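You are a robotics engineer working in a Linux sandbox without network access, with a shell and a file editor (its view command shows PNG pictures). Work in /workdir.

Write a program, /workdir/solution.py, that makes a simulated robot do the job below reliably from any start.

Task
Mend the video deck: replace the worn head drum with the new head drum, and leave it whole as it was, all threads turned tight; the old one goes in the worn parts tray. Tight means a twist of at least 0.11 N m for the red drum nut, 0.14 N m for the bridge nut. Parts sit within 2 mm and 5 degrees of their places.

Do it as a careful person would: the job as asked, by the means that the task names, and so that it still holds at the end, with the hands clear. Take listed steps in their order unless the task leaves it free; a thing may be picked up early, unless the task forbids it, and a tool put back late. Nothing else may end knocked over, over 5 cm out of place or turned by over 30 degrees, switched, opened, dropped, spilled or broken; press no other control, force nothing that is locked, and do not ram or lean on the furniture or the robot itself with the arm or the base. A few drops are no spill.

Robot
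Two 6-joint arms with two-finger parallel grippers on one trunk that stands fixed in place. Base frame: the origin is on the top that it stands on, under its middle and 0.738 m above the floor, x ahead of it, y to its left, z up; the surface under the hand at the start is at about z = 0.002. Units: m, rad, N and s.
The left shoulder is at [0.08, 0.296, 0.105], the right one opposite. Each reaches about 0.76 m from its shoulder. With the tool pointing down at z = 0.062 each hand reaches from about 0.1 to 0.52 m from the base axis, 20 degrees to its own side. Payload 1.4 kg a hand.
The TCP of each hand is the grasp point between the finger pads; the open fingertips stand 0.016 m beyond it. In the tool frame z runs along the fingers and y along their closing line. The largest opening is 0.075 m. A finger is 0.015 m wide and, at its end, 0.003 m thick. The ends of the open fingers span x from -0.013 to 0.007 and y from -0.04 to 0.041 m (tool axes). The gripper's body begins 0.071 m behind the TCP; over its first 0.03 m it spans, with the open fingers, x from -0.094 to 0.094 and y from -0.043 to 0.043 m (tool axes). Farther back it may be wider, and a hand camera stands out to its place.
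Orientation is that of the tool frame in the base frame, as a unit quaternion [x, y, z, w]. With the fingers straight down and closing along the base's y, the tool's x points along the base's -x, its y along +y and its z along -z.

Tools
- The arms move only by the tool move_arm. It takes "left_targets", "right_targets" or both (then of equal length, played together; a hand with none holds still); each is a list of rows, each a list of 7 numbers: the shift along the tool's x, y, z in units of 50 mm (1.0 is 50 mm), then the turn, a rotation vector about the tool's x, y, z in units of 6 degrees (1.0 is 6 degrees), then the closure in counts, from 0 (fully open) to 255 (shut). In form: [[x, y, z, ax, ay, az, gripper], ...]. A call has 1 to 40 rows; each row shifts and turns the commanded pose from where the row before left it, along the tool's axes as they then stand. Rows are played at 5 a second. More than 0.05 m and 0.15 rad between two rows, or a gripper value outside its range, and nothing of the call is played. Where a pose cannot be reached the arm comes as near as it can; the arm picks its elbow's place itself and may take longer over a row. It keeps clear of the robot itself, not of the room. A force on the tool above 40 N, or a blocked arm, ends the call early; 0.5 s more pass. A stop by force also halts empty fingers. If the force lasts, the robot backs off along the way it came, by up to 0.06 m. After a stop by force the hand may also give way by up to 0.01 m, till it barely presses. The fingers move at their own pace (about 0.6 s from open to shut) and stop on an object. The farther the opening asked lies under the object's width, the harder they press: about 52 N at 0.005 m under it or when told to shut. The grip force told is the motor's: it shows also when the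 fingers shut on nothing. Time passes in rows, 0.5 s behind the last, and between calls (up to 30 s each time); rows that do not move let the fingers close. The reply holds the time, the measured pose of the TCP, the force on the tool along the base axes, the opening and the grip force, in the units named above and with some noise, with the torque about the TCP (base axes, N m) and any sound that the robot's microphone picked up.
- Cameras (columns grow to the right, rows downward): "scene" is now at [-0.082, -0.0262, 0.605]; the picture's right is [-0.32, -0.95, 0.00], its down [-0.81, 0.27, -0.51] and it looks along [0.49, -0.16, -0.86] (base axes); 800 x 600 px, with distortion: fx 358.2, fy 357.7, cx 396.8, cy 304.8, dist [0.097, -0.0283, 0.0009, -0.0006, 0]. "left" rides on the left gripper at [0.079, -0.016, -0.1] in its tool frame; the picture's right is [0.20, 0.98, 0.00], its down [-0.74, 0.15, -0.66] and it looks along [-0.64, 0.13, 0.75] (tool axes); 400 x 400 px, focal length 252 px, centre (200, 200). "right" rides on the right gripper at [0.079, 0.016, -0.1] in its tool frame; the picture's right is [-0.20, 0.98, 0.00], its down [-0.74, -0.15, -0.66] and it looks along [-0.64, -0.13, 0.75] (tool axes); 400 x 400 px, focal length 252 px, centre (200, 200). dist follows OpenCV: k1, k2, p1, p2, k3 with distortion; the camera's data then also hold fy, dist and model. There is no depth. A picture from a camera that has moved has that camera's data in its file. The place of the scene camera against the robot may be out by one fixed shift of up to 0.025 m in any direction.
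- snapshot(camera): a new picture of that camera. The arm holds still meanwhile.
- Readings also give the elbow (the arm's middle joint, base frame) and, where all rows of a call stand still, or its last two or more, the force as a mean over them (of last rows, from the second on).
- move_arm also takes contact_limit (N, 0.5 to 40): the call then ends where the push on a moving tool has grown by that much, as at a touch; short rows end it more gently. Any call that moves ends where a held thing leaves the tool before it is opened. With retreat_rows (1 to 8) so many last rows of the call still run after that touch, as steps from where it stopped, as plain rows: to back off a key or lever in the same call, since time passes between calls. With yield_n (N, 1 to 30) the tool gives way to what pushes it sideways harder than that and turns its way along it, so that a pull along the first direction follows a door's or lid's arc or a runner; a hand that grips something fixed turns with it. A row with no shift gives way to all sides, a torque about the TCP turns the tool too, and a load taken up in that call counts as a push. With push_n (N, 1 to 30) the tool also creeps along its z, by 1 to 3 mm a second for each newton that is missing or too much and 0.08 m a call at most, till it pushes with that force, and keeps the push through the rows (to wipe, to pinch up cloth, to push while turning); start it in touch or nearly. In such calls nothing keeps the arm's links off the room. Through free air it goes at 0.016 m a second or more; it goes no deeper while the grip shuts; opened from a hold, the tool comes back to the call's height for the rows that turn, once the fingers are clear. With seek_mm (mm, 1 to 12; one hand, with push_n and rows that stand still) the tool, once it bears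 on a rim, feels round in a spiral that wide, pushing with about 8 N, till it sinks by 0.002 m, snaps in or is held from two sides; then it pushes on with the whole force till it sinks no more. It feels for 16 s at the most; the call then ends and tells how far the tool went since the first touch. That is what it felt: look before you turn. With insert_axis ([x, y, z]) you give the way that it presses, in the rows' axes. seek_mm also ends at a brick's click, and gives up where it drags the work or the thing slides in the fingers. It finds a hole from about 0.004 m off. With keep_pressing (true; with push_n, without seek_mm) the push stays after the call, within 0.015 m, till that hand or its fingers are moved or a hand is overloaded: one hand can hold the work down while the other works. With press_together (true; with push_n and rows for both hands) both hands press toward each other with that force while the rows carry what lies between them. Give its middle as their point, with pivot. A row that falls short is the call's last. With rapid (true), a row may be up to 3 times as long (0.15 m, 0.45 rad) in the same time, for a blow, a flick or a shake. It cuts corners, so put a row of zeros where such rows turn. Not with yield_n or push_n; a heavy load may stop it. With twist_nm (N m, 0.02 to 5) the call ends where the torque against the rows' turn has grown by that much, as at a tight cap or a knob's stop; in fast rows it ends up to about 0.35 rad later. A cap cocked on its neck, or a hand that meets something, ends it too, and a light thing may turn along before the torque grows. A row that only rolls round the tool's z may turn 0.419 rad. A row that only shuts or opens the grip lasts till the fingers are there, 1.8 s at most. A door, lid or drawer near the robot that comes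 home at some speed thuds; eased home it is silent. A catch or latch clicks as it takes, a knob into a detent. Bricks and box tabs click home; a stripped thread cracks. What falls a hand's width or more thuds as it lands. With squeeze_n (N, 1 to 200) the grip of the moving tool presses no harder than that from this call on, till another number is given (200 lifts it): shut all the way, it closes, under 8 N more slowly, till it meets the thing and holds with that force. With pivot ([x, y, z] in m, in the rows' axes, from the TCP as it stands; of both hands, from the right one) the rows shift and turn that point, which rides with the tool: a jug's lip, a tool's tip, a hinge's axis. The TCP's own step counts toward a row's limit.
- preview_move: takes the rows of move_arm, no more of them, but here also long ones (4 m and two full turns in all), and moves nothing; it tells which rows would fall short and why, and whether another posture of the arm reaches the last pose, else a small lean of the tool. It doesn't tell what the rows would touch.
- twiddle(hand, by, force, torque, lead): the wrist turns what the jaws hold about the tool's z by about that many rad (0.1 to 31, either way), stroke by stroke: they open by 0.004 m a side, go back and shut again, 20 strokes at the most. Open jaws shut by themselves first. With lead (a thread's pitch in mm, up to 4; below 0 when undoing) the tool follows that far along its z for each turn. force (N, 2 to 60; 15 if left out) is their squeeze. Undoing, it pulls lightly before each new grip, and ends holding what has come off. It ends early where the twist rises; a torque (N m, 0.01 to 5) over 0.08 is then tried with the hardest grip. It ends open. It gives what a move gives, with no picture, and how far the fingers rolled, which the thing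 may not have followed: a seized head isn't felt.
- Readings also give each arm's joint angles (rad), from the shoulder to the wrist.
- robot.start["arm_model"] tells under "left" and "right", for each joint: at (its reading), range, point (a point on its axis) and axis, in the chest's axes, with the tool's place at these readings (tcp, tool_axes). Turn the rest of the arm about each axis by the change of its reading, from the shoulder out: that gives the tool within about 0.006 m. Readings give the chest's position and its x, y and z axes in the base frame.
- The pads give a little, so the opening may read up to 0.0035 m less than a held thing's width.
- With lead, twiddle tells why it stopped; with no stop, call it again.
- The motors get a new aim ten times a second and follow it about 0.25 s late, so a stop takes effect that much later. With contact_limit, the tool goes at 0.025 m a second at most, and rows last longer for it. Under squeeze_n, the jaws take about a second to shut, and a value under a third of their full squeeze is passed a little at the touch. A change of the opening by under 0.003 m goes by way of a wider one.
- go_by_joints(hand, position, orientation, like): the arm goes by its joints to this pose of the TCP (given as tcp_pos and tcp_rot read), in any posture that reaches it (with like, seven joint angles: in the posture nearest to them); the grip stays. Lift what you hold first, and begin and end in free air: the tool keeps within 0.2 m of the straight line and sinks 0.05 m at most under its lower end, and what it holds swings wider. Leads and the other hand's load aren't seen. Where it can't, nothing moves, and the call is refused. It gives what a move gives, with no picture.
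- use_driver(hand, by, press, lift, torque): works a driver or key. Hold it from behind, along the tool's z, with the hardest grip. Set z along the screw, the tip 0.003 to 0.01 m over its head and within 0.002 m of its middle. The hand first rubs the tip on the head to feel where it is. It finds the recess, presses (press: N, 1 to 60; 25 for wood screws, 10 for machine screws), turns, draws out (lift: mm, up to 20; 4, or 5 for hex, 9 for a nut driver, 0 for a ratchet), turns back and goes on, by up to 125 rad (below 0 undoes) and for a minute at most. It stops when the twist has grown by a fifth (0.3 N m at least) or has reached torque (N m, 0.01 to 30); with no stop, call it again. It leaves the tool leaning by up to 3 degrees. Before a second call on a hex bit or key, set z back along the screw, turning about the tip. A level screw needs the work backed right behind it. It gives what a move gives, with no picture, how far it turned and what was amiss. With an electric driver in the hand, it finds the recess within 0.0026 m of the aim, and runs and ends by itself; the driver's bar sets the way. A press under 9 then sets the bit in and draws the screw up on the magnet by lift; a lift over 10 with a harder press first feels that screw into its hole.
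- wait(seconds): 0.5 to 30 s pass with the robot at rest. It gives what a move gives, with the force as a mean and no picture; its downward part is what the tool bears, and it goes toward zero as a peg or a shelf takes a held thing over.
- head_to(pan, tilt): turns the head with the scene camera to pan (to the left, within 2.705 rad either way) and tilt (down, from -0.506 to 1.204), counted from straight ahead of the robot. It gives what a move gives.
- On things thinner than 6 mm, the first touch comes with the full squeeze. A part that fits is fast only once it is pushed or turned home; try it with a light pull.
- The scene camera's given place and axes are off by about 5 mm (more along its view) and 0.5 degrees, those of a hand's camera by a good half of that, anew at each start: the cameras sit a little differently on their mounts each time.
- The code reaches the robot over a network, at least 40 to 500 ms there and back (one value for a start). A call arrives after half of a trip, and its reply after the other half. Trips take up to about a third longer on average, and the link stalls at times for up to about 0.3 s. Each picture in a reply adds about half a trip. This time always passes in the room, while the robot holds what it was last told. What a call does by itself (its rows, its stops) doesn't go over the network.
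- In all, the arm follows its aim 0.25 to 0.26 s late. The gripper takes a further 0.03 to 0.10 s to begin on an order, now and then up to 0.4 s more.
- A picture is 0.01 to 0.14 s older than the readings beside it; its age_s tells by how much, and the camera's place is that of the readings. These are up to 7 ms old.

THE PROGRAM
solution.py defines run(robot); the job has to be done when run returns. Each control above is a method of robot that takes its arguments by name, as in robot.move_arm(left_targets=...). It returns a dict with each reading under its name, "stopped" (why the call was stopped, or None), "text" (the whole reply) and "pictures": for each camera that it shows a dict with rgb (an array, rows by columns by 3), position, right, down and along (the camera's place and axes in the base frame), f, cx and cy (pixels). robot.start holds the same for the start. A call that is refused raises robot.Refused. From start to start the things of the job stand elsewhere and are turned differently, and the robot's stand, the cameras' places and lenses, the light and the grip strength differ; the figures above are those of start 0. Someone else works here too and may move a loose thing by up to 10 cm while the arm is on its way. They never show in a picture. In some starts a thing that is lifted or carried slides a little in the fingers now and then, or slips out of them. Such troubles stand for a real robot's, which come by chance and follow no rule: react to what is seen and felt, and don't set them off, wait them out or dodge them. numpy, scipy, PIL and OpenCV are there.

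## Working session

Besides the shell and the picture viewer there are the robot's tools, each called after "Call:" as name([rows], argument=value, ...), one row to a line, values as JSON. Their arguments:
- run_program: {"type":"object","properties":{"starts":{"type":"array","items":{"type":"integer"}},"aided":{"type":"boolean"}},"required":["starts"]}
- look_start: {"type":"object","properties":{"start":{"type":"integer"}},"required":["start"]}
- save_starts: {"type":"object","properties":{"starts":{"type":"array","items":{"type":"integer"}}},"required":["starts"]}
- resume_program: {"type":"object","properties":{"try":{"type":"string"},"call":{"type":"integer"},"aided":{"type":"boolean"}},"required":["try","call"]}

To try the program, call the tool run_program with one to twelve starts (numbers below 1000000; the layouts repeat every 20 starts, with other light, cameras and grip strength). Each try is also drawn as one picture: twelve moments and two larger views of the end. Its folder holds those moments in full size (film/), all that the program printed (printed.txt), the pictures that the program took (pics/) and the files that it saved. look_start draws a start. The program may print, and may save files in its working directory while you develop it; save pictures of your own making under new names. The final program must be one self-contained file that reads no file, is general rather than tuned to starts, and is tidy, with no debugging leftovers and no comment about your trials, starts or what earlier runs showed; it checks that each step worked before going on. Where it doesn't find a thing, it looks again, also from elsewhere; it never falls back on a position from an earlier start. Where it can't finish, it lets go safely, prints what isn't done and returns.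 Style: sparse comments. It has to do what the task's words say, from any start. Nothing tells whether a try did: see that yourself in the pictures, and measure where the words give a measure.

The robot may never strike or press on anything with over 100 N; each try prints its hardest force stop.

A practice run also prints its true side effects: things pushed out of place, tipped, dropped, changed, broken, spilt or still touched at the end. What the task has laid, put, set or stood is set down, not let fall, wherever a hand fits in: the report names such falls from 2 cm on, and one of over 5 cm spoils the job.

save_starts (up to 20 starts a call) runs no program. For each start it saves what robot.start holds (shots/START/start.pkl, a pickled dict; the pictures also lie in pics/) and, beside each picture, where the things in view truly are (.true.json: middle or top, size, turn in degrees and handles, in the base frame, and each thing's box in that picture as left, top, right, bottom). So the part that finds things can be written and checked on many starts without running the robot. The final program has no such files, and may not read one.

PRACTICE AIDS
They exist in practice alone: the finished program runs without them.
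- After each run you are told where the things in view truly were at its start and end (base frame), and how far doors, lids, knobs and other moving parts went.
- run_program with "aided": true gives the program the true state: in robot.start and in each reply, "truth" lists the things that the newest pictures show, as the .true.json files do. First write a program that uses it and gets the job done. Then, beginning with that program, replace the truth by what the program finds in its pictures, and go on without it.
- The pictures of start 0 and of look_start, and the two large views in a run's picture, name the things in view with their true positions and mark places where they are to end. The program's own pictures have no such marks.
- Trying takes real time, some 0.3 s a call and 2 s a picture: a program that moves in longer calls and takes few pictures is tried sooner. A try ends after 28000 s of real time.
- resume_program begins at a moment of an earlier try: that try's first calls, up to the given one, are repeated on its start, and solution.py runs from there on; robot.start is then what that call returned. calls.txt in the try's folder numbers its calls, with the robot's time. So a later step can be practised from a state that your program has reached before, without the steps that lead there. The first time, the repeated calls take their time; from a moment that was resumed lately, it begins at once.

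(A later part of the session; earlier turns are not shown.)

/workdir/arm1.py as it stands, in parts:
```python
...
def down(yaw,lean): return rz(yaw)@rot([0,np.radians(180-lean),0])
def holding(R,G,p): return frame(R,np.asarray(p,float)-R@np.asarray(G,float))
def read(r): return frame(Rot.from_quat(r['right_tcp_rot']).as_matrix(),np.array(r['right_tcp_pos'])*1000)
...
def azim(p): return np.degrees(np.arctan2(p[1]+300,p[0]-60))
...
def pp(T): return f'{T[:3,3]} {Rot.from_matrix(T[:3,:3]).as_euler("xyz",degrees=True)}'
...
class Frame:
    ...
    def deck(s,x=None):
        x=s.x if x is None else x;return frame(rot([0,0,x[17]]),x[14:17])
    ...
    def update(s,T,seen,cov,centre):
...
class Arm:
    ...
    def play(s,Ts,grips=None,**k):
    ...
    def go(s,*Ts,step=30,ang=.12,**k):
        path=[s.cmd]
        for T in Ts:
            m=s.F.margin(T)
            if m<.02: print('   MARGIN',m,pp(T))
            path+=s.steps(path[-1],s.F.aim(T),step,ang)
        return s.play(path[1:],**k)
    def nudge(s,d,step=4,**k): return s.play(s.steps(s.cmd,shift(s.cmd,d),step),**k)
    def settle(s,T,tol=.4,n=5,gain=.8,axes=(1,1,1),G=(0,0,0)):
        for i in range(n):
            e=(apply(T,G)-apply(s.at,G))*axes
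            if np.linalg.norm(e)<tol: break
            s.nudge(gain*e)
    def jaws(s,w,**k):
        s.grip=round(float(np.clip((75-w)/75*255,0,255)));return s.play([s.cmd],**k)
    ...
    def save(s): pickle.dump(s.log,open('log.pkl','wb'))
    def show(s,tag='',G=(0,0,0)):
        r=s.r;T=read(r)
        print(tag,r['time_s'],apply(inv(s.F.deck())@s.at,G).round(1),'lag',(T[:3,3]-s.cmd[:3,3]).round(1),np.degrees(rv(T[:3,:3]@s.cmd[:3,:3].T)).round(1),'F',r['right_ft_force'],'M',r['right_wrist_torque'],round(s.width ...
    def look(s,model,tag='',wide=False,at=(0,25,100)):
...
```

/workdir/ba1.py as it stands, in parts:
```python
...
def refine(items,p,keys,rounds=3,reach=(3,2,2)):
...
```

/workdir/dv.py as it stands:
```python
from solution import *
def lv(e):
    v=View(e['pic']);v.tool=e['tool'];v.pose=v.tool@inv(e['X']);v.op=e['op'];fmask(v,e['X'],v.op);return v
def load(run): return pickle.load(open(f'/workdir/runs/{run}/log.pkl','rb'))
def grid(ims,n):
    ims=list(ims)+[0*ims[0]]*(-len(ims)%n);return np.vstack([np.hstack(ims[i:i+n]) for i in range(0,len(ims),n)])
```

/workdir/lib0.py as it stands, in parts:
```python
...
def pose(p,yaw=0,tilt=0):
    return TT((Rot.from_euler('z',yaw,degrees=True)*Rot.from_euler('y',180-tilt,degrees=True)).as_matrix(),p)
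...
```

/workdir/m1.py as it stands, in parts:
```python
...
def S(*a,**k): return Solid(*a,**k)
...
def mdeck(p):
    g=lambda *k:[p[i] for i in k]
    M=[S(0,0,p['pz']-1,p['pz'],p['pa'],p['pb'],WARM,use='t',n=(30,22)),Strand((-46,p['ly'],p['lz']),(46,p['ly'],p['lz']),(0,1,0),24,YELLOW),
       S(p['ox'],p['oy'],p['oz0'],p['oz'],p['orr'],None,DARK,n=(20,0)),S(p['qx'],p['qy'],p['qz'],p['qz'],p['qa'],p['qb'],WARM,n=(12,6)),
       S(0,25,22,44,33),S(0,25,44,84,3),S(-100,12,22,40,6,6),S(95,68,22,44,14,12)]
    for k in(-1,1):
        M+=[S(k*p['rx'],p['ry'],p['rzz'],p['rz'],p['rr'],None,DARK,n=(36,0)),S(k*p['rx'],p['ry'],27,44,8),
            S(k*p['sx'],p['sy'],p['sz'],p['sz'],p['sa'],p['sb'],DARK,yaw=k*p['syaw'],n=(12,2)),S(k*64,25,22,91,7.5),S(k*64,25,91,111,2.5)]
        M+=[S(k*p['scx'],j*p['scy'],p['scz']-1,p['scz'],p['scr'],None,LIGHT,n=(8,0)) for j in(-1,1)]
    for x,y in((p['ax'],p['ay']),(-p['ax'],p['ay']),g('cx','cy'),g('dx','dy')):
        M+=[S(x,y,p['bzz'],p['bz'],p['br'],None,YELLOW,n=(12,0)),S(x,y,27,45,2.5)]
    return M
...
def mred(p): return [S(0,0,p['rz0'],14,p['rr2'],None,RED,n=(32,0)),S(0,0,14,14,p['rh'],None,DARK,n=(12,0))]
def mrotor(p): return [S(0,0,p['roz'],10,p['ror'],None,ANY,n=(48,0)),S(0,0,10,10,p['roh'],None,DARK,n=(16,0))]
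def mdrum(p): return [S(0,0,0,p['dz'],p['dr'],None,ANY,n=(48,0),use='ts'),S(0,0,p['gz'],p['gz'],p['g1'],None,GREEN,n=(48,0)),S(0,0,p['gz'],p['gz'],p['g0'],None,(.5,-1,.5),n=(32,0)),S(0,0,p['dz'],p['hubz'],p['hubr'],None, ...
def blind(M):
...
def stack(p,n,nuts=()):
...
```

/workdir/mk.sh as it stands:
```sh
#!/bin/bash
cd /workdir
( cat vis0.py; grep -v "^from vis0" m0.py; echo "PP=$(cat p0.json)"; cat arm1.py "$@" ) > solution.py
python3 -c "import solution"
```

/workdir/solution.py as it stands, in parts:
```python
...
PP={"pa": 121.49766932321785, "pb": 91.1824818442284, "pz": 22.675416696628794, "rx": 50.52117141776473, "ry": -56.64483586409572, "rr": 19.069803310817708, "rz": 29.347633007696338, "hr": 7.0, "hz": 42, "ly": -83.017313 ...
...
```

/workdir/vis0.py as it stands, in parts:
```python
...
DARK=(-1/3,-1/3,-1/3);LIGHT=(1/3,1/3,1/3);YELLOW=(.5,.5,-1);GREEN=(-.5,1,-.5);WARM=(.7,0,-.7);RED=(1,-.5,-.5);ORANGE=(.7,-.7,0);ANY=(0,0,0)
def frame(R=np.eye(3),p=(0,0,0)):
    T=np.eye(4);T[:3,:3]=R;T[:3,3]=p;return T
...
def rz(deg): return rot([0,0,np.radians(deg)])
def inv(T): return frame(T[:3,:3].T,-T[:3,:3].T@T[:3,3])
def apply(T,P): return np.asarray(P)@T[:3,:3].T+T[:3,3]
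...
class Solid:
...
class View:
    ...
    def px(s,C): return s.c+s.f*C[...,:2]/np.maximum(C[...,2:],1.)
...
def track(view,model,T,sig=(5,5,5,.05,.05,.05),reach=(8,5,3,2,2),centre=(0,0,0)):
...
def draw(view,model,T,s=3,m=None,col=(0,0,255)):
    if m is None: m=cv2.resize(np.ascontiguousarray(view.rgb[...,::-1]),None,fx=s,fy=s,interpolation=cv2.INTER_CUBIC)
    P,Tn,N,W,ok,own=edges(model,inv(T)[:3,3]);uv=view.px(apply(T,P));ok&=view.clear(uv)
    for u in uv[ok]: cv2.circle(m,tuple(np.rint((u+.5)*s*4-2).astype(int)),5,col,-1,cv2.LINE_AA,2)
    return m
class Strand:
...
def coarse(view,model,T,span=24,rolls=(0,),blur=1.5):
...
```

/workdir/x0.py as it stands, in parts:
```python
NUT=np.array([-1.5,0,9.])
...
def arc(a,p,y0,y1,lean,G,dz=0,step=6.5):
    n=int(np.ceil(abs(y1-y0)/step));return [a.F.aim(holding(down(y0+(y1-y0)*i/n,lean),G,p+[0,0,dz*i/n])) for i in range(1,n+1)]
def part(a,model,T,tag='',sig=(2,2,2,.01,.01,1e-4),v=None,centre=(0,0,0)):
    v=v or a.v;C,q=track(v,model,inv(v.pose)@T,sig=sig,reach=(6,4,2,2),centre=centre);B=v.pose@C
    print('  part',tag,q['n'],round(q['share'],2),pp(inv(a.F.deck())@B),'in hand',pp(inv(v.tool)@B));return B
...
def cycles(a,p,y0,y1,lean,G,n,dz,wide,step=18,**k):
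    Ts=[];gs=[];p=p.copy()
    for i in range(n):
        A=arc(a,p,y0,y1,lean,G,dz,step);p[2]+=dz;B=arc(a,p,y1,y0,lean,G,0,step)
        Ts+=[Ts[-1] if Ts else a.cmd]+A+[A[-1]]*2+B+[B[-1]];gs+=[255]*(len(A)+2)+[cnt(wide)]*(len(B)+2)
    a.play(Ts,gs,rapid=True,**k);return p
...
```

```bash
cd /workdir; export OMP_NUM_THREADS=1; python3 - <<'E'
s=open('m1.py').read()
s=s.replace("Strand((-46,p['ly'],p['lz']),(46,p['ly'],p['lz']),(0,1,0),24,YELLOW),","")
s=s.replace("S(0,0,p['hubz'],p['hubz'],p['dh']","S(0,0,p['dhz'],p['dhz'],p['dh']").replace("S(0,0,p['roz'],10,p['ror']","S(0,0,p['roz'],p['roz1'],p['ror']")
open('m1.py','w').write(s)
E
cat > ba4.py <<'E'
from dv import *
from m1 import *
from ba1 import refine
p=json.load(open('p1.json'));p.update(dhz=20,roz1=10,roz=2,dz=12)
L=load('014_start0');K=load('013_start0');ims=[]
def fit(name,mk,lst,keys):
    global p
    items=[]
    for e,T in lst:
        v=lv(e)
        if T is None: T=frame(p=apply(v.tool,NUT)-[0,0,e['h']])
        C,sc=coarse(v,mk(p),inv(v.pose)@T,span=24);C,q=track(v,mk(p),C,sig=(5,5,5,.01,.01,1e-4 if name!='bridge' else .05),reach=(5,3,2));items.append([v,mk,C,(5,5,5,.005,.005,1e-4 if name!='bridge' else .05)])
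    p=refine(items,p,keys,4,(3,2));print(name,{k:round(float(p[k]),2) for k in keys})
    for (v,mk,C,sg),(e,T) in zip(items,lst):
        C,q=track(v,mk(p),C,sig=sg,reach=(2,2));print('  ',e['tag'],q['n'],round(q['share'],2),pp(v.pose@C),'hand',(inv(e['X'])@C)[:3,3],np.sqrt(np.diag(q['cov']))[:3])
    m=draw(v,mk(p),C,s=4);u=(v.px(apply(C,[0,0,8]))*4).astype(int);m=cv2.copyMakeBorder(m,260,260,260,260,0);ims.append(m[u[1]:u[1]+520,u[0]:u[0]+520])
def H(e,h): e['h']=h;return e,None
F=lambda *x:frame(p=x)
fit('drum',mdrum,[H(L[i],9) for i in(17,18,19)]+[(L[20],F(130,-88,6))]+[(L[i],F(522,-371,12)) for i in(25,27,28,26)],'dr dz hubr hubz dh dhz'.split())
fit('rotor',mrotor,[(L[i],F(151,-513,0)) for i in(10,31)]+[H(L[i],10) for i in(9,8,7)],'roz roz1 roh'.split())
fit('red',mred,[H(K[i],9) for i in(39,40)]+[H(L[0],9)]+[(L[i],F(260,-368,0)) for i in(1,30)],'rh'.split())
fit('nut',mnut,[H(K[i],9) for i in(11,12,13,19,20,21)]+[(K[14],F(232,-417,0)),(L[29],F(232,-417,0))],'nh'.split())
B=frame(rz(-51),[296,-504,0]);fit('bridge',mbridgeh,[(K[31],B),(L[32],B)]+[(K[i],frame(rz(-50),apply(lv(K[i]).tool,[-11.5,0,15]))) for i in(28,29)],['bh'])
json.dump(p,open('p2.json','w'));cv2.imwrite('v/a.png',grid(ims,3))
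out=pickle.load(open('k1.pkl','rb'))
for st,(D,res,start) in out.items():
    for r in res:
        if r['q']['share']>.6: r['C'],r['q']=track(lv(r['e']),stack(p,4,(-64,64)),r['C'],sig=(20,20,20,.1,.1,.1),reach=(3,2,2),centre=(0,0,50))
pickle.dump(out,open('k1.pkl','wb'))
E
python3 ba4.py; python3 k2.py | grep -v "^\[\|fk-vs" | cut -c1-150
```

```text
drum {'dr': 31.0, 'dz': 12.0, 'hubr': 12.88, 'hubz': 20.08, 'dh': 3.02, 'dhz': 20.82}
   drum up 143 0.52 [ 370.66 -160.33   78.52] [-0.12  0.52 -0.29] hand [ 0.28 -0.1  18.18] [0.18 0.28 0.44]
   drum up 143 0.51 [ 369.6  -160.67  116.85] [-0.09  0.47 -0.29] hand [ 0.29 -0.11 18.16] [0.18 0.28 0.44]
   above 141 0.5 [127.34 -84.25  12.81] [ 0.01 -0.02 -0.28] hand [ 0.62 -0.17 18.  ] [0.19 0.3  0.46]
   parked 156 0.48 [126.3  -84.89   9.42] [1.17 0.51 0.99] hand [ 0.14  0.05 39.09] [0.2  0.28 0.52]
   new 153 0.44 [ 521.05 -372.66   11.23] [-0.33 -0.02 -0.29] hand [18.38 -4.   98.51] [0.68 0.24 0.86]
   new 150 0.41 [ 521.16 -372.4    11.48] [-0.37 -0.11 -0.33] hand [ 11.67 -14.96  64.75] [0.64 0.24 0.66]
   new 126 0.42 [ 522.5  -371.02   11.38] [-0.3  -0.03  0.  ] hand [-15.68  30.09  74.43] [0.99 0.67 0.72]
   new 154 0.43 [ 521.34 -371.69   11.47] [-0.38 -0.01 -0.3 ] hand [23.43 -3.3  64.85] [0.52 0.2  0.62]
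rotor {'roz': 2.0, 'roz1': 10.0, 'roh': 3.24}
   parked 72 0.22 [ 148.52 -520.55    0.47] [-1.93  0.79 -0.7 ] hand [-2.7  -1.33 39.75] [0.53 2.1  3.62]
   rotor 72 0.22 [ 148.9  -521.94   -1.34] [-2.23  0.36 -0.43] hand [ 0.48 -2.45 53.09] [0.46 1.98 3.86]
   above 54 0.3 [ 148.59 -520.62    5.18] [0.46 0.09 0.  ] hand [-0.32 -0.31 20.37] [0.49 2.38 3.17]
   rotor up 53 0.3 [ 370.91 -162.25  114.47] [0.41 0.23 0.  ] hand [-0.94 -0.39 21.08] [1.18 2.13 3.22]
   rotor up 53 0.3 [ 371.72 -162.55   99.98] [0.41 0.23 0.  ] hand [-0.8  -0.36 20.87] [1.17 2.12 3.21]
red {'rh': 3.22}
   lift 29 0.97 [ 371.08 -160.64   97.45] [-0.76  0.3  -0.56] hand [-0.35 -0.33 15.36] [0.7  0.67 1.22]
   lift 28 1.0 [ 368.15 -165.02  143.6 ] [-0.51 -0.72 -0.65] hand [ 3.05  0.1  12.42] [1.02 0.36 1.07]
   above 30 1.0 [ 259.47 -371.12    9.79] [-0.24  0.28 -0.28] hand [-0.41 -0.15 15.54] [0.75 0.45 1.09]
   parked 52 1.0 [ 258.69 -370.91    2.32] [-0.81  0.17 -0.49] hand [-2.02 -3.65 39.25] [0.6  0.36 1.11]
   red 52 1.0 [ 259.05 -370.27    1.76] [-0.48 -0.04 -0.23] hand [ 1.16 -1.46 49.96] [0.6  0.36 1.21]
nut {'nh': 2.73}
   lift 30 0.9 [ 330.61 -111.35  121.78] [ 0.02  0.64 -0.27] hand [-0.54 -0.35 17.64] [0.96 0.7  1.52]
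   lift 29 1.0 [ 328.38 -117.15  136.89] [-0.48  0.25 -0.3 ] hand [ 0.7  -0.25 17.12] [0.96 0.49 1.14]
   above 29 0.97 [ 231.63 -421.47    6.8 ] [-0.02  0.03 -0.  ] hand [-2.05 -0.59 19.5 ] [0.83 0.9  1.5 ]
   lift 28 1.0 [ 414.88 -211.26  122.59] [-0.84 -0.12 -0.32] hand [-3.22 -0.52 17.66] [0.72 0.98 1.37]
   lift 28 1.0 [ 415.37 -209.81  133.83] [-0.25 -0.93 -0.35] hand [-2.17 -0.47 17.23] [1.11 0.25 1.09]
   above 29 1.0 [ 189.27 -435.96    7.47] [-0.89 -0.14 -0.32] hand [-4.76 -0.8  19.52] [0.81 1.11 1.47]
   parked 52 0.94 [ 229.76 -420.8     2.04] [-1.02  0.55 -0.72] hand [-2.24 -0.74 40.79] [0.65 0.6  1.38]
   nut0 52 0.94 [ 230.16 -420.15    3.5 ] [-1.42  0.25 -0.68] hand [ 1.24 -0.78 46.49] [0.59 0.56 1.38]
bridge {'bh': 3.17}
   parked 140 0.94 [ 295.01 -508.15    2.36] [ -0.75  -0.17 -50.75] hand [-12.95  -2.07  35.61] [0.2  0.1  0.39]
   bridge 140 0.94 [ 295.71 -507.15    1.97] [ -0.86  -0.24 -50.46] hand [-7.2  -0.68 47.65] [0.19 0.09 0.41]
   bridge up 108 0.87 [ 370.21 -160.96  120.27] [ -0.05   0.29 -49.67] hand [-9.29 -0.1  13.88] [0.18 0.12 0.34]
   bridge up 108 0.86 [ 371.31 -160.29  131.99] [  0.07   0.26 -49.63] hand [-9.32 -0.09 13.92] [0.18 0.12 0.34]
off cost 290 rms [0.52 0.64 0.5  0.12 0.17 0.1 ] 
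   dq [-0.33  0.58  0.39  3.31  0.86  2.  ] g [ 0. -0.  0.  0.  0. -0.] b [-0. -0.  0. -0.  0. -0.] 
   D [-11.6   -1.54   2.7 ] [ 0.    0.   -0.06] X [ 0.13  0.93 -5.28] [0.32 0.05 0.01]
off+g cost 189 rms [0.53 0.43 0.34 0.29 0.21 0.1 ] 
   dq [-0.38  2.75 -4.12  4.24  0.79  1.9 ] g [-0.   -0.16  0.51  0.31  1.03  0.  ] b [-0. -0.  0. -0.  0. -0.] 
   D [-6.43 -0.81  0.47] [ 0.    0.   -0.06] X [1.08 1.16 0.53] [0.41 0.33 0.05]
off+g+b cost 130 rms [0.37 0.38 0.3  0.32 0.22 0.09] 
   dq [-0.36  3.13 -4.24  4.4   0.84  1.88] g [-0.   -0.18  0.45  0.25  0.83 -0.  ] b [-0.16 -0.02  0.03 -0.03 -0.14 -0.11] 
   D [-5.72 -0.76  0.5 ] [ 0.    0.   -0.03] X [1.09 1.15 0.56] [0.37 0.24 0.07]
off cost 200 rms [0.42 0.54 0.41 0.1  0.15 0.11] 
   dq [ 0.28  0.4   0.36  1.22  0.46 -2.15] g [-0. -0.  0.  0.  0. -0.] b [-0. -0.  0. -0.  0. -0.] 
   D [-6.64 -0.35  1.4 ] [-0.    0.   -0.29] X [ 1.61  0.56 -5.1 ] [ 0.35  0.17 -0.25]
off+g cost 156 rms [0.41 0.46 0.31 0.1  0.17 0.12] 
   dq [ 0.26  0.89 -1.12  1.37  0.44 -1.93] g [ 0.   -0.04  0.2   0.28  1.15 -0.01] b [-0. -0.  0. -0.  0. -0.] 
   D [-5.14 -0.15 -0.33] [-0.   -0.   -0.29] X [ 2.5   0.49 -1.98] [ 0.36  0.45 -0.49]
off+g+b cost 78 rms [0.23 0.33 0.16 0.08 0.18 0.1 ] 
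   dq [ 0.27  1.09 -1.22  1.45  0.46 -1.87] g [ 0.   -0.05  0.19  0.06  0.62 -0.02] b [-0.13 -0.07 -0.01 -0.04 -0.05 -0.03] 
   D [-4.8  -0.12 -0.27] [-0.   -0.   -0.28] X [ 2.39  0.38 -2.33] [ 0.33  0.37 -0.55]
off cost 195 rms [0.56 0.48 0.34 0.2  0.09 0.08] 
   dq [-0.96  0.41 -0.19  1.15 -2.55 -0.05] g [-0.  0.  0.  0.  0. -0.] b [-0. -0.  0. -0.  0.  0.] 
   D [-3.27  0.17  2.3 ] [-0.    0.   -0.35] X [ 1.41 -0.79 -4.67] [ 0.14 -0.12 -0.2 ]
off+g cost 136 rms [0.56 0.25 0.25 0.19 0.06 0.08] 
   dq [-1.01  0.65 -2.17  1.42 -2.59 -0.06] g [ 0.   -0.02  0.3   0.33  1.25 -0.01] b [-0. -0.  0. -0.  0. -0.] 
   D [-2.21  0.45  0.26] [-0.   -0.   -0.41] X [ 2.54 -0.66 -0.21] [ 0.17  0.24 -0.17]
off+g+b cost 73 rms [0.35 0.23 0.22 0.22 0.08 0.06] 
   dq [-1.03  0.94 -2.27  1.51 -2.61 -0.04] g [-0.   -0.04  0.29  0.2   0.65  0.01] b [-0.07 -0.03 -0.01 -0.04  0.04  0.02] 
   D [-1.77  0.54  0.21] [ 0.    0.   -0.42] X [ 2.42 -0.66 -0.36] [ 0.16  0.13 -0.21]
off cost 168 rms [0.46 0.41 0.37 0.09 0.11 0.13] 
   dq [-0.57  0.27  0.46  1.26 -1.11  0.41] g [ 0. -0.  0.  0.  0.  0.] b [-0. -0.  0. -0.  0. -0.] 
   D [-6.5  -0.92  1.64] [0.   0.   0.04] X [ 1.27 -0.9  -4.1 ] [ 0.35 -0.12  0.05]
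off+g cost 128 rms [0.43 0.4  0.28 0.11 0.12 0.13] 
   dq [-0.6   1.19 -1.51  1.66 -1.13  0.35] g [-0.   -0.07  0.21  0.3   0.79  0.01] b [-0. -0.  0. -0.  0. -0.] 
   D [-4.1  -0.6   0.07] [ 0.   -0.    0.04] X [ 2.   -0.78 -0.5 ] [0.38 0.08 0.1 ]
off+g+b cost 72 rms [0.31 0.24 0.25 0.11 0.13 0.12] 
   dq [-0.59  1.4  -1.54  1.84 -1.1   0.29] g [ 0.   -0.08  0.16  0.22  0.15 -0.01] b [-0.11 -0.03  0.02 -0.04 -0.02 -0.04] 
   D [-3.85 -0.56  0.13] [0.   0.   0.03] X [ 1.9  -0.76 -0.34] [ 0.34 -0.02  0.19]
```

```bash
cd /workdir; cat > e11.py <<'E'
def run(robot):
    sys.stdout=open('out.txt','w')
    a=Arm(robot,'/workdir/runs/013_start0/off2.pkl')
    try:
        p=apply(a.F.deck(),[0,25,90]);az=azim(p);half=60;lean=0;G=NUT
        a.nudge([0,0,10]);a.go(holding(down(az+half,0),G,p+[0,0,10]))
        for off in(3.5,2,0):
            T=holding(down(az+half,0),G,p+rz(az)@[off,0,7]);a.go(T);a.settle(T);a.show(f'hover {off}',G)
            for k in range(4): a.nudge([0,0,-3.5]);a.show('down',G)
            if off: a.nudge([0,0,14]);a.show('up',G)
        p[2]-=5;a.play(arc(a,p,az+half,az,0,G,0,8));a.show('turned 60',G)
        a.nudge([0,0,13]);a.show('pull',G);a.nudge([0,0,-13]);a.play(arc(a,p,az,az-half,0,G,0,8));a.show('turned 120',G)
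        a.nudge([0,0,13]);a.show('pull',G);p[2]+=5;a.go(holding(down(az-half,0),G,p));a.jaws(38);a.play(arc(a,p,az-half,az+half,0,G,0,18),rapid=True)
        M=deck(PP);mod=[Solid(0,0,-2.5,7,12,None,RED,n=(32,0)),Solid(0,0,7,7,3.2,None,DARK,n=(12,0))]
        def height():
            D=a.look(M,'nut',at=(0,25,85));part(a,mod,D@frame(p=[0,25,p[2]-2]),sig=(.2,.2,3,1e-3,1e-3,1e-4))
        height()
        for k in range(8): p=cycles(a,p,az+half,az-half,0,G,2,-.267,38)
        height()
        for k in range(5):
            a.jaws(0);a.play(arc(a,p,az+half,az-half,0,G,0,8),twist_nm=.2) if 0 else None
            for j in range(6): a.play(arc(a,p,az+half-20*j,az+half-20*j-20,0,G,0,7));a.show(f'cw {k} {j}',G)
            tight=a.r['right_wrist_torque'][2]
            a.jaws(38);a.play(arc(a,p,az-half,az+half,0,G,0,18),rapid=True);height()
            if abs(tight)>.2: break
        for sq in(12,30,200):
            a.jaws(0,squeeze_n=sq)
            for j in range(8): a.play(arc(a,p,az+half-4*j,az+half-4*j-4,0,G,0,7)+[]);a.show(f'sq {sq} {j}',G)
            a.jaws(38);a.play(arc(a,p,az+half-32,az+half,0,G,0,8));height()
    except (RuntimeError,AssertionError) as e: import traceback;traceback.print_exc(file=sys.stdout)
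    finally: a.save();sys.stdout.flush()
E
./mk.sh x0.py e11.py
```

```text
(no output)
```

Call:
resume_program(try="013_start0", call=188)

```text
start 0: the program ran to its end; ended at 688 s after 108 calls; force stops 0; side effects: none; picture: runs/015_start0/film.png
truly, at the start (base frame, m): video deck middle [0.354, -0.177, 0.056], turned -50.0 degrees; new head drum middle [0.522, -0.371, 0.023], turned -13.0 degrees; drum rotor middle [0.373, -0.161, 0.071], turned -50.0 degrees; earth bridge middle [0.373, -0.161, 0.097], turned -50.0 degrees; bridge nut middle [0.332, -0.112, 0.11], turned -50.0 degrees; bridge nut middle [0.414, -0.21, 0.11], turned -50.0 degrees; worn head drum middle [0.373, -0.161, 0.055], turned -50.0 degrees; worn parts tray top [0.128, -0.083, 0.006], turned -28.0 degrees; drum pad middle [0.495, -0.363, 0.007], turned -27.0 degrees; video deck leaflet middle [0.607, -0.055, 0.135], turned -43.0 degrees; worn parts tray middle [0.128, -0.083, 0.017], turned -28.0 degrees
truly, at the end (base frame, m): video deck middle [0.354, -0.178, 0.056], turned -50.0 degrees; new head drum middle [0.522, -0.371, 0.023], turned -13.0 degrees; drum rotor middle [0.373, -0.161, 0.071], turned -61.0 degrees; earth bridge middle [0.296, -0.504, 0.006], turned -51.0 degrees; red drum nut middle [0.373, -0.162, 0.083], turned -124.0 degrees; worn head drum middle [0.373, -0.162, 0.055], turned -50.0 degrees; worn parts tray top [0.128, -0.083, 0.006], turned -28.0 degrees; drum pad middle [0.495, -0.363, 0.007], turned -27.0 degrees; video deck leaflet middle [0.607, -0.055, 0.135], turned -43.0 degrees; worn parts tray middle [0.128, -0.083, 0.017], turned -28.0 degrees
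```

```bash
cd /workdir; cut -c1-150 runs/015_start0/out.txt | grep -v "^look"
```

```text
hover 3.5 511.2 [ 0.6 29.7 97.4] lag [ 1.  -0.3  0.1] [ 0.2 -0.1 -0.1] F [0.3, -0.2, -1.0] M [0.02, -0.01, -0.02] 23.0 18.2 
down 512.0 [ 0.5 28.3 94.9] lag [-0.2 -1.2  1.1] [ 0.1  0.1 -0.1] F [1.1, -0.1, 0.9] M [-0.01, 0.03, 0.02] 23.0 18.4 
down 512.9 [ 0.4 29.  92.2] lag [ 0.2 -0.7  1.9] [ 0.2  0.  -0.1] F [1.1, 0.0, 1.1] M [-0.01, 0.01, -0.01] 23.0 18.1 
down 513.8 [ 0.6 29.1 91.1] lag [ 0.4 -0.8  4.3] [ 0.2  0.  -0.1] F [2.7, 1.5, 4.1] M [0.03, 0.07, -0.02] 23.0 18.1 
down 514.7 [-0.3 29.2 90.7] lag [-0.1 -0.   7.4] [-0.2 -0.1 -0. ] F [4.1, 1.6, 8.8] M [-0.03, 0.19, 0.03] 23.0 18.4 
up 516.2 [ 0.6 28.4 97. ] lag [-0.1 -1.2 -0.3] [-0.3 -0.2 -0.1] F [-3.1, -1.1, -2.5] M [-0.02, -0.07, 0.01] 23.0 18.0 
hover 2 521.4 [ 0.5 27.2 97.9] lag [-0.6 -1.  -1. ] [-0.3 -0.2 -0.1] F [-1.5, -1.1, -1.4] M [-0.06, -0.04, 0.03] 23.0 17.7 
down 522.3 [ 1.  28.2 97.1] lag [ 0.5 -0.7  1.7] [-0.1 -0.4 -0.1] F [2.9, 1.8, 1.4] M [-0.05, -0.03, -0.02] 23.0 18.1 
down 523.2 [ 0.9 27.2 93. ] lag [-0.5 -1.3  1.1] [-0.2 -0.3 -0.1] F [0.6, 0.1, 0.5] M [-0.04, 0.04, 0.01] 23.0 18.5 
down 524.0 [ 1.1 28.3 91. ] lag [ 0.4 -0.8  2.6] [-0.  -0.5 -0.1] F [1.8, 1.2, 1.8] M [0.0, 0.03, -0.01] 23.0 18.0 
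down 524.9 [ 1.2 28.4 90.8] lag [ 0.5 -0.9  5.9] [-0.  -0.5 -0.1] F [2.3, 1.9, 6.3] M [0.04, 0.0, 0.02] 23.0 18.6 
up 526.4 [ 0.7 27.5 98.8] lag [-0.3 -0.9 -0.1] [-0.  -0.1 -0.2] F [2.1, 1.9, 0.1] M [0.02, -0.03, -0.02] 23.0 17.9 
hover 0 531.5 [ 0.2 24.8 98.6] lag [-0.  -0.2 -1.1] [-0.2  0.  -0.1] F [1.9, 1.3, 1.1] M [-0.02, 0.02, -0.03] 23.0 17.9 
down 532.4 [ 0.1 24.4 96.4] lag [-0.4 -0.4  0.2] [-0.2  0.  -0.1] F [2.0, 1.3, 0.0] M [-0.03, -0.01, -0.02] 23.0 17.9 
down 533.3 [ 0.5 25.  92.8] lag [ 0.2 -0.3  0.1] [-0.1 -0.  -0.2] F [0.0, 0.3, 0.7] M [-0.05, 0.01, -0.03] 23.0 17.8 
down 534.1 [ 0.5 25.6 89.8] lag [ 0.6 -0.   0.6] [-0.  -0.1 -0. ] F [2.1, 1.5, 1.3] M [-0.05, 0.01, 0.03] 22.8 17.6 
down 535.0 [ 0.7 25.7 89.6] lag [ 0.8 -0.2  3.9] [ 0.1 -0.2 -0. ] F [2.3, 2.5, 4.2] M [0.01, 0.11, 0.0] 22.8 17.8 
turned 60 537.4 [ 0.7 25.  89. ] lag [ 0.4 -0.5  4. ] [-0.  -0.6  0.6] F [-2.6, -1.0, 1.5] M [-0.02, 0.07, 0.1] 22.8 17.5 
pull 538.9 [ 0.  24.1 90.1] lag [-0.5 -0.5 -8. ] [-0.5  0.4  0.6] F [-2.0, -1.6, -7.6] M [0.02, -0.07, 0.07] 22.8 17.8 
turned 120 542.7 [ 0.5 25.2 88.7] lag [ 0.5 -0.1  3.7] [-0.1  0.   0.7] F [2.3, 0.7, 1.8] M [0.06, -0.14, 0.08] 22.8 18.1 
pull 544.1 [-0.  24.  89.5] lag [-0.6 -0.5 -8.6] [-0.2  0.6  0.5] F [-5.9, -1.5, -8.4] M [0.05, -0.06, 0.02] 22.8 17.4 
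  part  52 0.88 [-0.35 24.94 88.71] [-0. -0.  0.] in hand [-3.2   0.17  9.  ] [-179.63    0.04  -46.68]
  part  52 0.94 [-0.24 25.19 83.29] [-0. -0.  0.] in hand [-4.56 -0.44  9.81] [-179.56   -0.02  -46.75]
cw 0 0 630.9 [ 0.7 22.2 84.4] lag [-1.8 -2.1 -1.3] [-0.7  0.1  1. ] F [-4.6, -4.3, -0.8] M [0.04, 0.14, 0.08] 23.1 16.3 
cw 0 1 632.2 [ 0.7 21.5 84.4] lag [-2.4 -2.5 -1.4] [-0.7  0.5  0.7] F [-2.8, -1.9, 0.0] M [0.01, 0.0, 0.06] 23.1 16.5 
cw 0 2 633.4 [-0.6 21.4 84.2] lag [-3.1 -1.6 -1.6] [-0.4  0.8  0.4] F [-5.4, -2.1, 0.5] M [-0.04, -0.05, 0.05] 23.1 15.9 
cw 0 3 634.7 [-1.4 22.4 84.1] lag [-2.8 -0.3 -1.8] [-0.3  1.2  0.9] F [1.4, 1.1, -0.2] M [0.02, -0.04, 0.07] 23.1 16.3 
cw 0 4 636.0 [-2.2 23.3 84.2] lag [-2.8  0.8 -1.6] [-0.1  0.7  0.8] F [6.4, 1.5, 1.8] M [-0.02, 0.12, 0.09] 23.1 16.8 
cw 0 5 637.3 [-2.6 24.4 84. ] lag [-2.2  1.8 -1.9] [-0.   0.9  0.8] F [-1.0, 1.1, 1.0] M [0.03, 0.05, 0.05] 23.1 16.9 
  part  52 0.85 [-0.32 24.8  83.15] [-0. -0. -0.] in hand [-3.98  0.02 10.55] [-179.43    0.06  -46.8 ]
cw 1 0 643.7 [ 0.  23.1 84.6] lag [-1.6 -0.9 -1.1] [-0.5  0.2  1. ] F [-6.0, -4.6, -0.3] M [0.14, -0.08, 0.13] 22.8 19.1 
cw 1 1 644.9 [ 0.8 22.7 84.2] lag [-1.5 -1.7 -1.4] [-0.3  0.2  1.6] F [-5.4, -2.9, 0.6] M [0.06, 0.04, 0.21] 22.8 19.0 
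cw 1 2 646.2 [ 0.3 24.9 84.2] lag [-0.1 -0.  -1.5] [-0.3  0.   1.6] F [-2.3, -1.2, 0.2] M [0.04, 0.06, 0.18] 22.8 19.2 
cw 1 3 647.7 [ 0.9 25.3 83.9] lag [ 0.7 -0.1 -1.8] [-0.5  0.1  1.1] F [-3.2, -0.8, -0.5] M [0.04, -0.07, 0.09] 23.0 20.2 
cw 1 4 649.0 [-1.2 23.7 84.3] lag [-1.8  0.5 -1.5] [-0.3  0.7  1.6] F [6.0, 2.8, 1.5] M [0.07, 0.05, 0.23] 23.0 19.2 
cw 1 5 650.3 [-0.3 25.  84.3] lag [-0.2  0.6 -1.4] [-0.4  0.5  1.5] F [5.4, 0.5, 0.2] M [0.1, 0.02, 0.22] 23.1 21.1 
  part  52 0.92 [-0.38 25.03 83.07] [-0. -0.  0.] in hand [-3.84  0.48 10.25] [-179.53    0.05  -47.11]
sq 12 0 656.5 [ 0.8 24.4 84.7] lag [-0.1 -0.7 -0.9] [-0.3  0.3  0.8] F [-2.3, -1.9, -0.1] M [0.01, 0.07, 0.14] 23.0 12.1 
sq 12 1 657.4 [ 0.7 24.6 84.6] lag [-0.  -0.4 -1. ] [-0.4  0.   1. ] F [-3.7, -3.8, -0.6] M [0.09, 0.09, 0.14] 23.0 11.7 
sq 12 2 658.2 [ 0.5 25.5 84.2] lag [ 0.5  0.3 -1.4] [-0.1 -0.3  0.8] F [-6.6, -3.7, -0.5] M [0.0, -0.06, 0.14] 23.0 11.8 
sq 12 3 659.1 [ 0.7 25.8 84.6] lag [ 0.8  0.3 -1. ] [-0.1 -0.2  1.1] F [1.2, 0.3, -0.7] M [0.05, 0.09, 0.16] 23.0 11.8 
sq 12 4 660.0 [ 0.3 26.  84.4] lag [ 0.7  0.7 -1.2] [ 0.1 -0.2  1.8] F [-2.4, -0.9, -1.0] M [0.04, 0.11, 0.11] 23.1 12.1 
sq 12 5 660.9 [ 0.5 25.7 84.6] lag [ 0.6  0.3 -1. ] [-0.  -0.1  1.5] F [-0.5, -1.0, -0.8] M [0.04, 0.08, 0.17] 23.1 12.4 
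sq 12 6 661.9 [ 0.3 25.7 84.6] lag [ 0.5  0.6 -0.9] [ 0.  -0.2  1.3] F [-0.6, -2.1, 0.7] M [0.03, 0.08, 0.14] 23.3 13.7 
sq 12 7 662.7 [-0.4 25.3 84.5] lag [-0.3  0.8 -1.1] [ 0.  -0.2  1.3] F [-4.5, -3.7, -0.1] M [0.05, 0.04, 0.17] 23.1 12.8 
  part  52 0.85 [-0.12 24.72 83.04] [-0. -0.  0.] in hand [-3.51  0.34 10.87] [-179.61    0.26  -46.79]
sq 30 0 667.7 [ 1.3 24.2 85.4] lag [ 0.2 -1.2 -0.1] [-0.2  0.4  2. ] F [-2.2, -2.8, 0.0] M [0.04, 0.01, 0.27] 22.8 30.7 
sq 30 1 668.6 [ 1.8 24.3 85.3] lag [ 0.4 -1.6 -0.2] [-0.1  0.1  2.6] F [-1.4, -1.9, -0.5] M [0.05, 0.03, 0.31] 22.8 31.1 
sq 30 2 669.5 [ 0.9 24.9 85.4] lag [ 0.3 -0.4 -0.1] [-0.2 -0.1  2.4] F [-6.2, -4.8, 0.5] M [0.04, -0.13, 0.32] 22.8 29.9 
sq 30 3 670.4 [ 0.7 25.2 85.4] lag [ 0.4 -0.1 -0.1] [-0.2 -0.   1.9] F [-3.7, -2.0, 0.6] M [-0.01, 0.03, 0.21] 22.6 30.0 
sq 30 4 671.3 [ 1.  25.2 85.4] lag [ 0.6 -0.2 -0.1] [-0.4 -0.1  2.1] F [-3.3, -1.7, 0.3] M [0.02, 0.03, 0.33] 22.6 30.3 
sq 30 5 672.1 [ 1.  24.6 85.3] lag [ 0.2 -0.6 -0.3] [-0.3 -0.   2.6] F [-7.5, -4.1, 0.5] M [0.04, -0.1, 0.35] 22.8 30.9 
sq 30 6 673.0 [ 0.7 25.2 85.4] lag [ 0.3 -0.  -0.1] [-0.2 -0.1  2.4] F [-3.4, -2.0, 0.9] M [-0.01, 0.06, 0.24] 23.0 31.0 
sq 30 7 673.9 [ 0.3 25.7 85.5] lag [ 0.5  0.7 -0. ] [-0.3 -0.2  2. ] F [-1.9, -1.9, -0.8] M [0.06, 0.05, 0.23] 23.0 31.8 
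  part  52 0.88 [ 0.15 24.76 82.95] [-0. -0.  0.] in hand [-2.92 -0.77 10.6 ] [-179.57    0.05  -46.83]
sq 200 0 678.8 [ 1.4 24.3 84.6] lag [ 0.3 -1.2 -0.9] [-0.4  0.6  3. ] F [-2.6, -3.6, -0.6] M [0.16, -0.2, 0.46] 22.4 52.0 
sq 200 1 679.7 [ 1.7 24.5 84.3] lag [ 0.6 -1.2 -1.2] [-0.3  0.4  4.2] F [-6.5, -5.2, -0.5] M [0.22, -0.14, 0.69] 22.4 52.6 
sq 200 2 680.6 [ 1.  24.9 84.5] lag [ 0.4 -0.5 -0.9] [-0.4  0.2  4.3] F [-2.8, -2.1, -0.5] M [0.09, -0.05, 0.52] 22.4 52.1 
sq 200 3 681.5 [ 0.8 25.2 84.5] lag [ 0.5 -0.1 -0.9] [-0.4 -0.2  3.4] F [-1.4, -3.0, -0.1] M [0.02, 0.17, 0.49] 22.4 52.3 
sq 200 4 682.3 [ 0.7 25.2 84.4] lag [ 0.5  0.1 -1.1] [-0.4  0.1  3.3] F [-3.9, -3.8, 0.4] M [0.09, 0.01, 0.52] 22.4 52.0 
sq 200 5 683.3 [ 0.4 25.7 84.2] lag [ 0.6  0.5 -1.2] [-0.4  0.3  4.3] F [-3.9, -3.1, -0.6] M [0.12, -0.08, 0.61] 22.4 51.7 
sq 200 6 684.2 [ 0.5 26.2 84.4] lag [ 1.   0.8 -1. ] [-0.3 -0.1  5. ] F [0.2, -0.6, 0.0] M [0.01, 0.14, 0.62] 22.8 52.3 
sq 200 7 685.0 [ 0.3 26.2 84.3] lag [ 0.9  0.9 -1.1] [-0.2 -0.1  4.2] F [-2.7, -1.4, -0.3] M [-0.03, 0.17, 0.58] 22.8 51.8 
  part  52 0.88 [-0.35 24.86 82.76] [-0. -0.  0.] in hand [-4.19 -0.5  10.73] [-179.55    0.21  -46.91]
```

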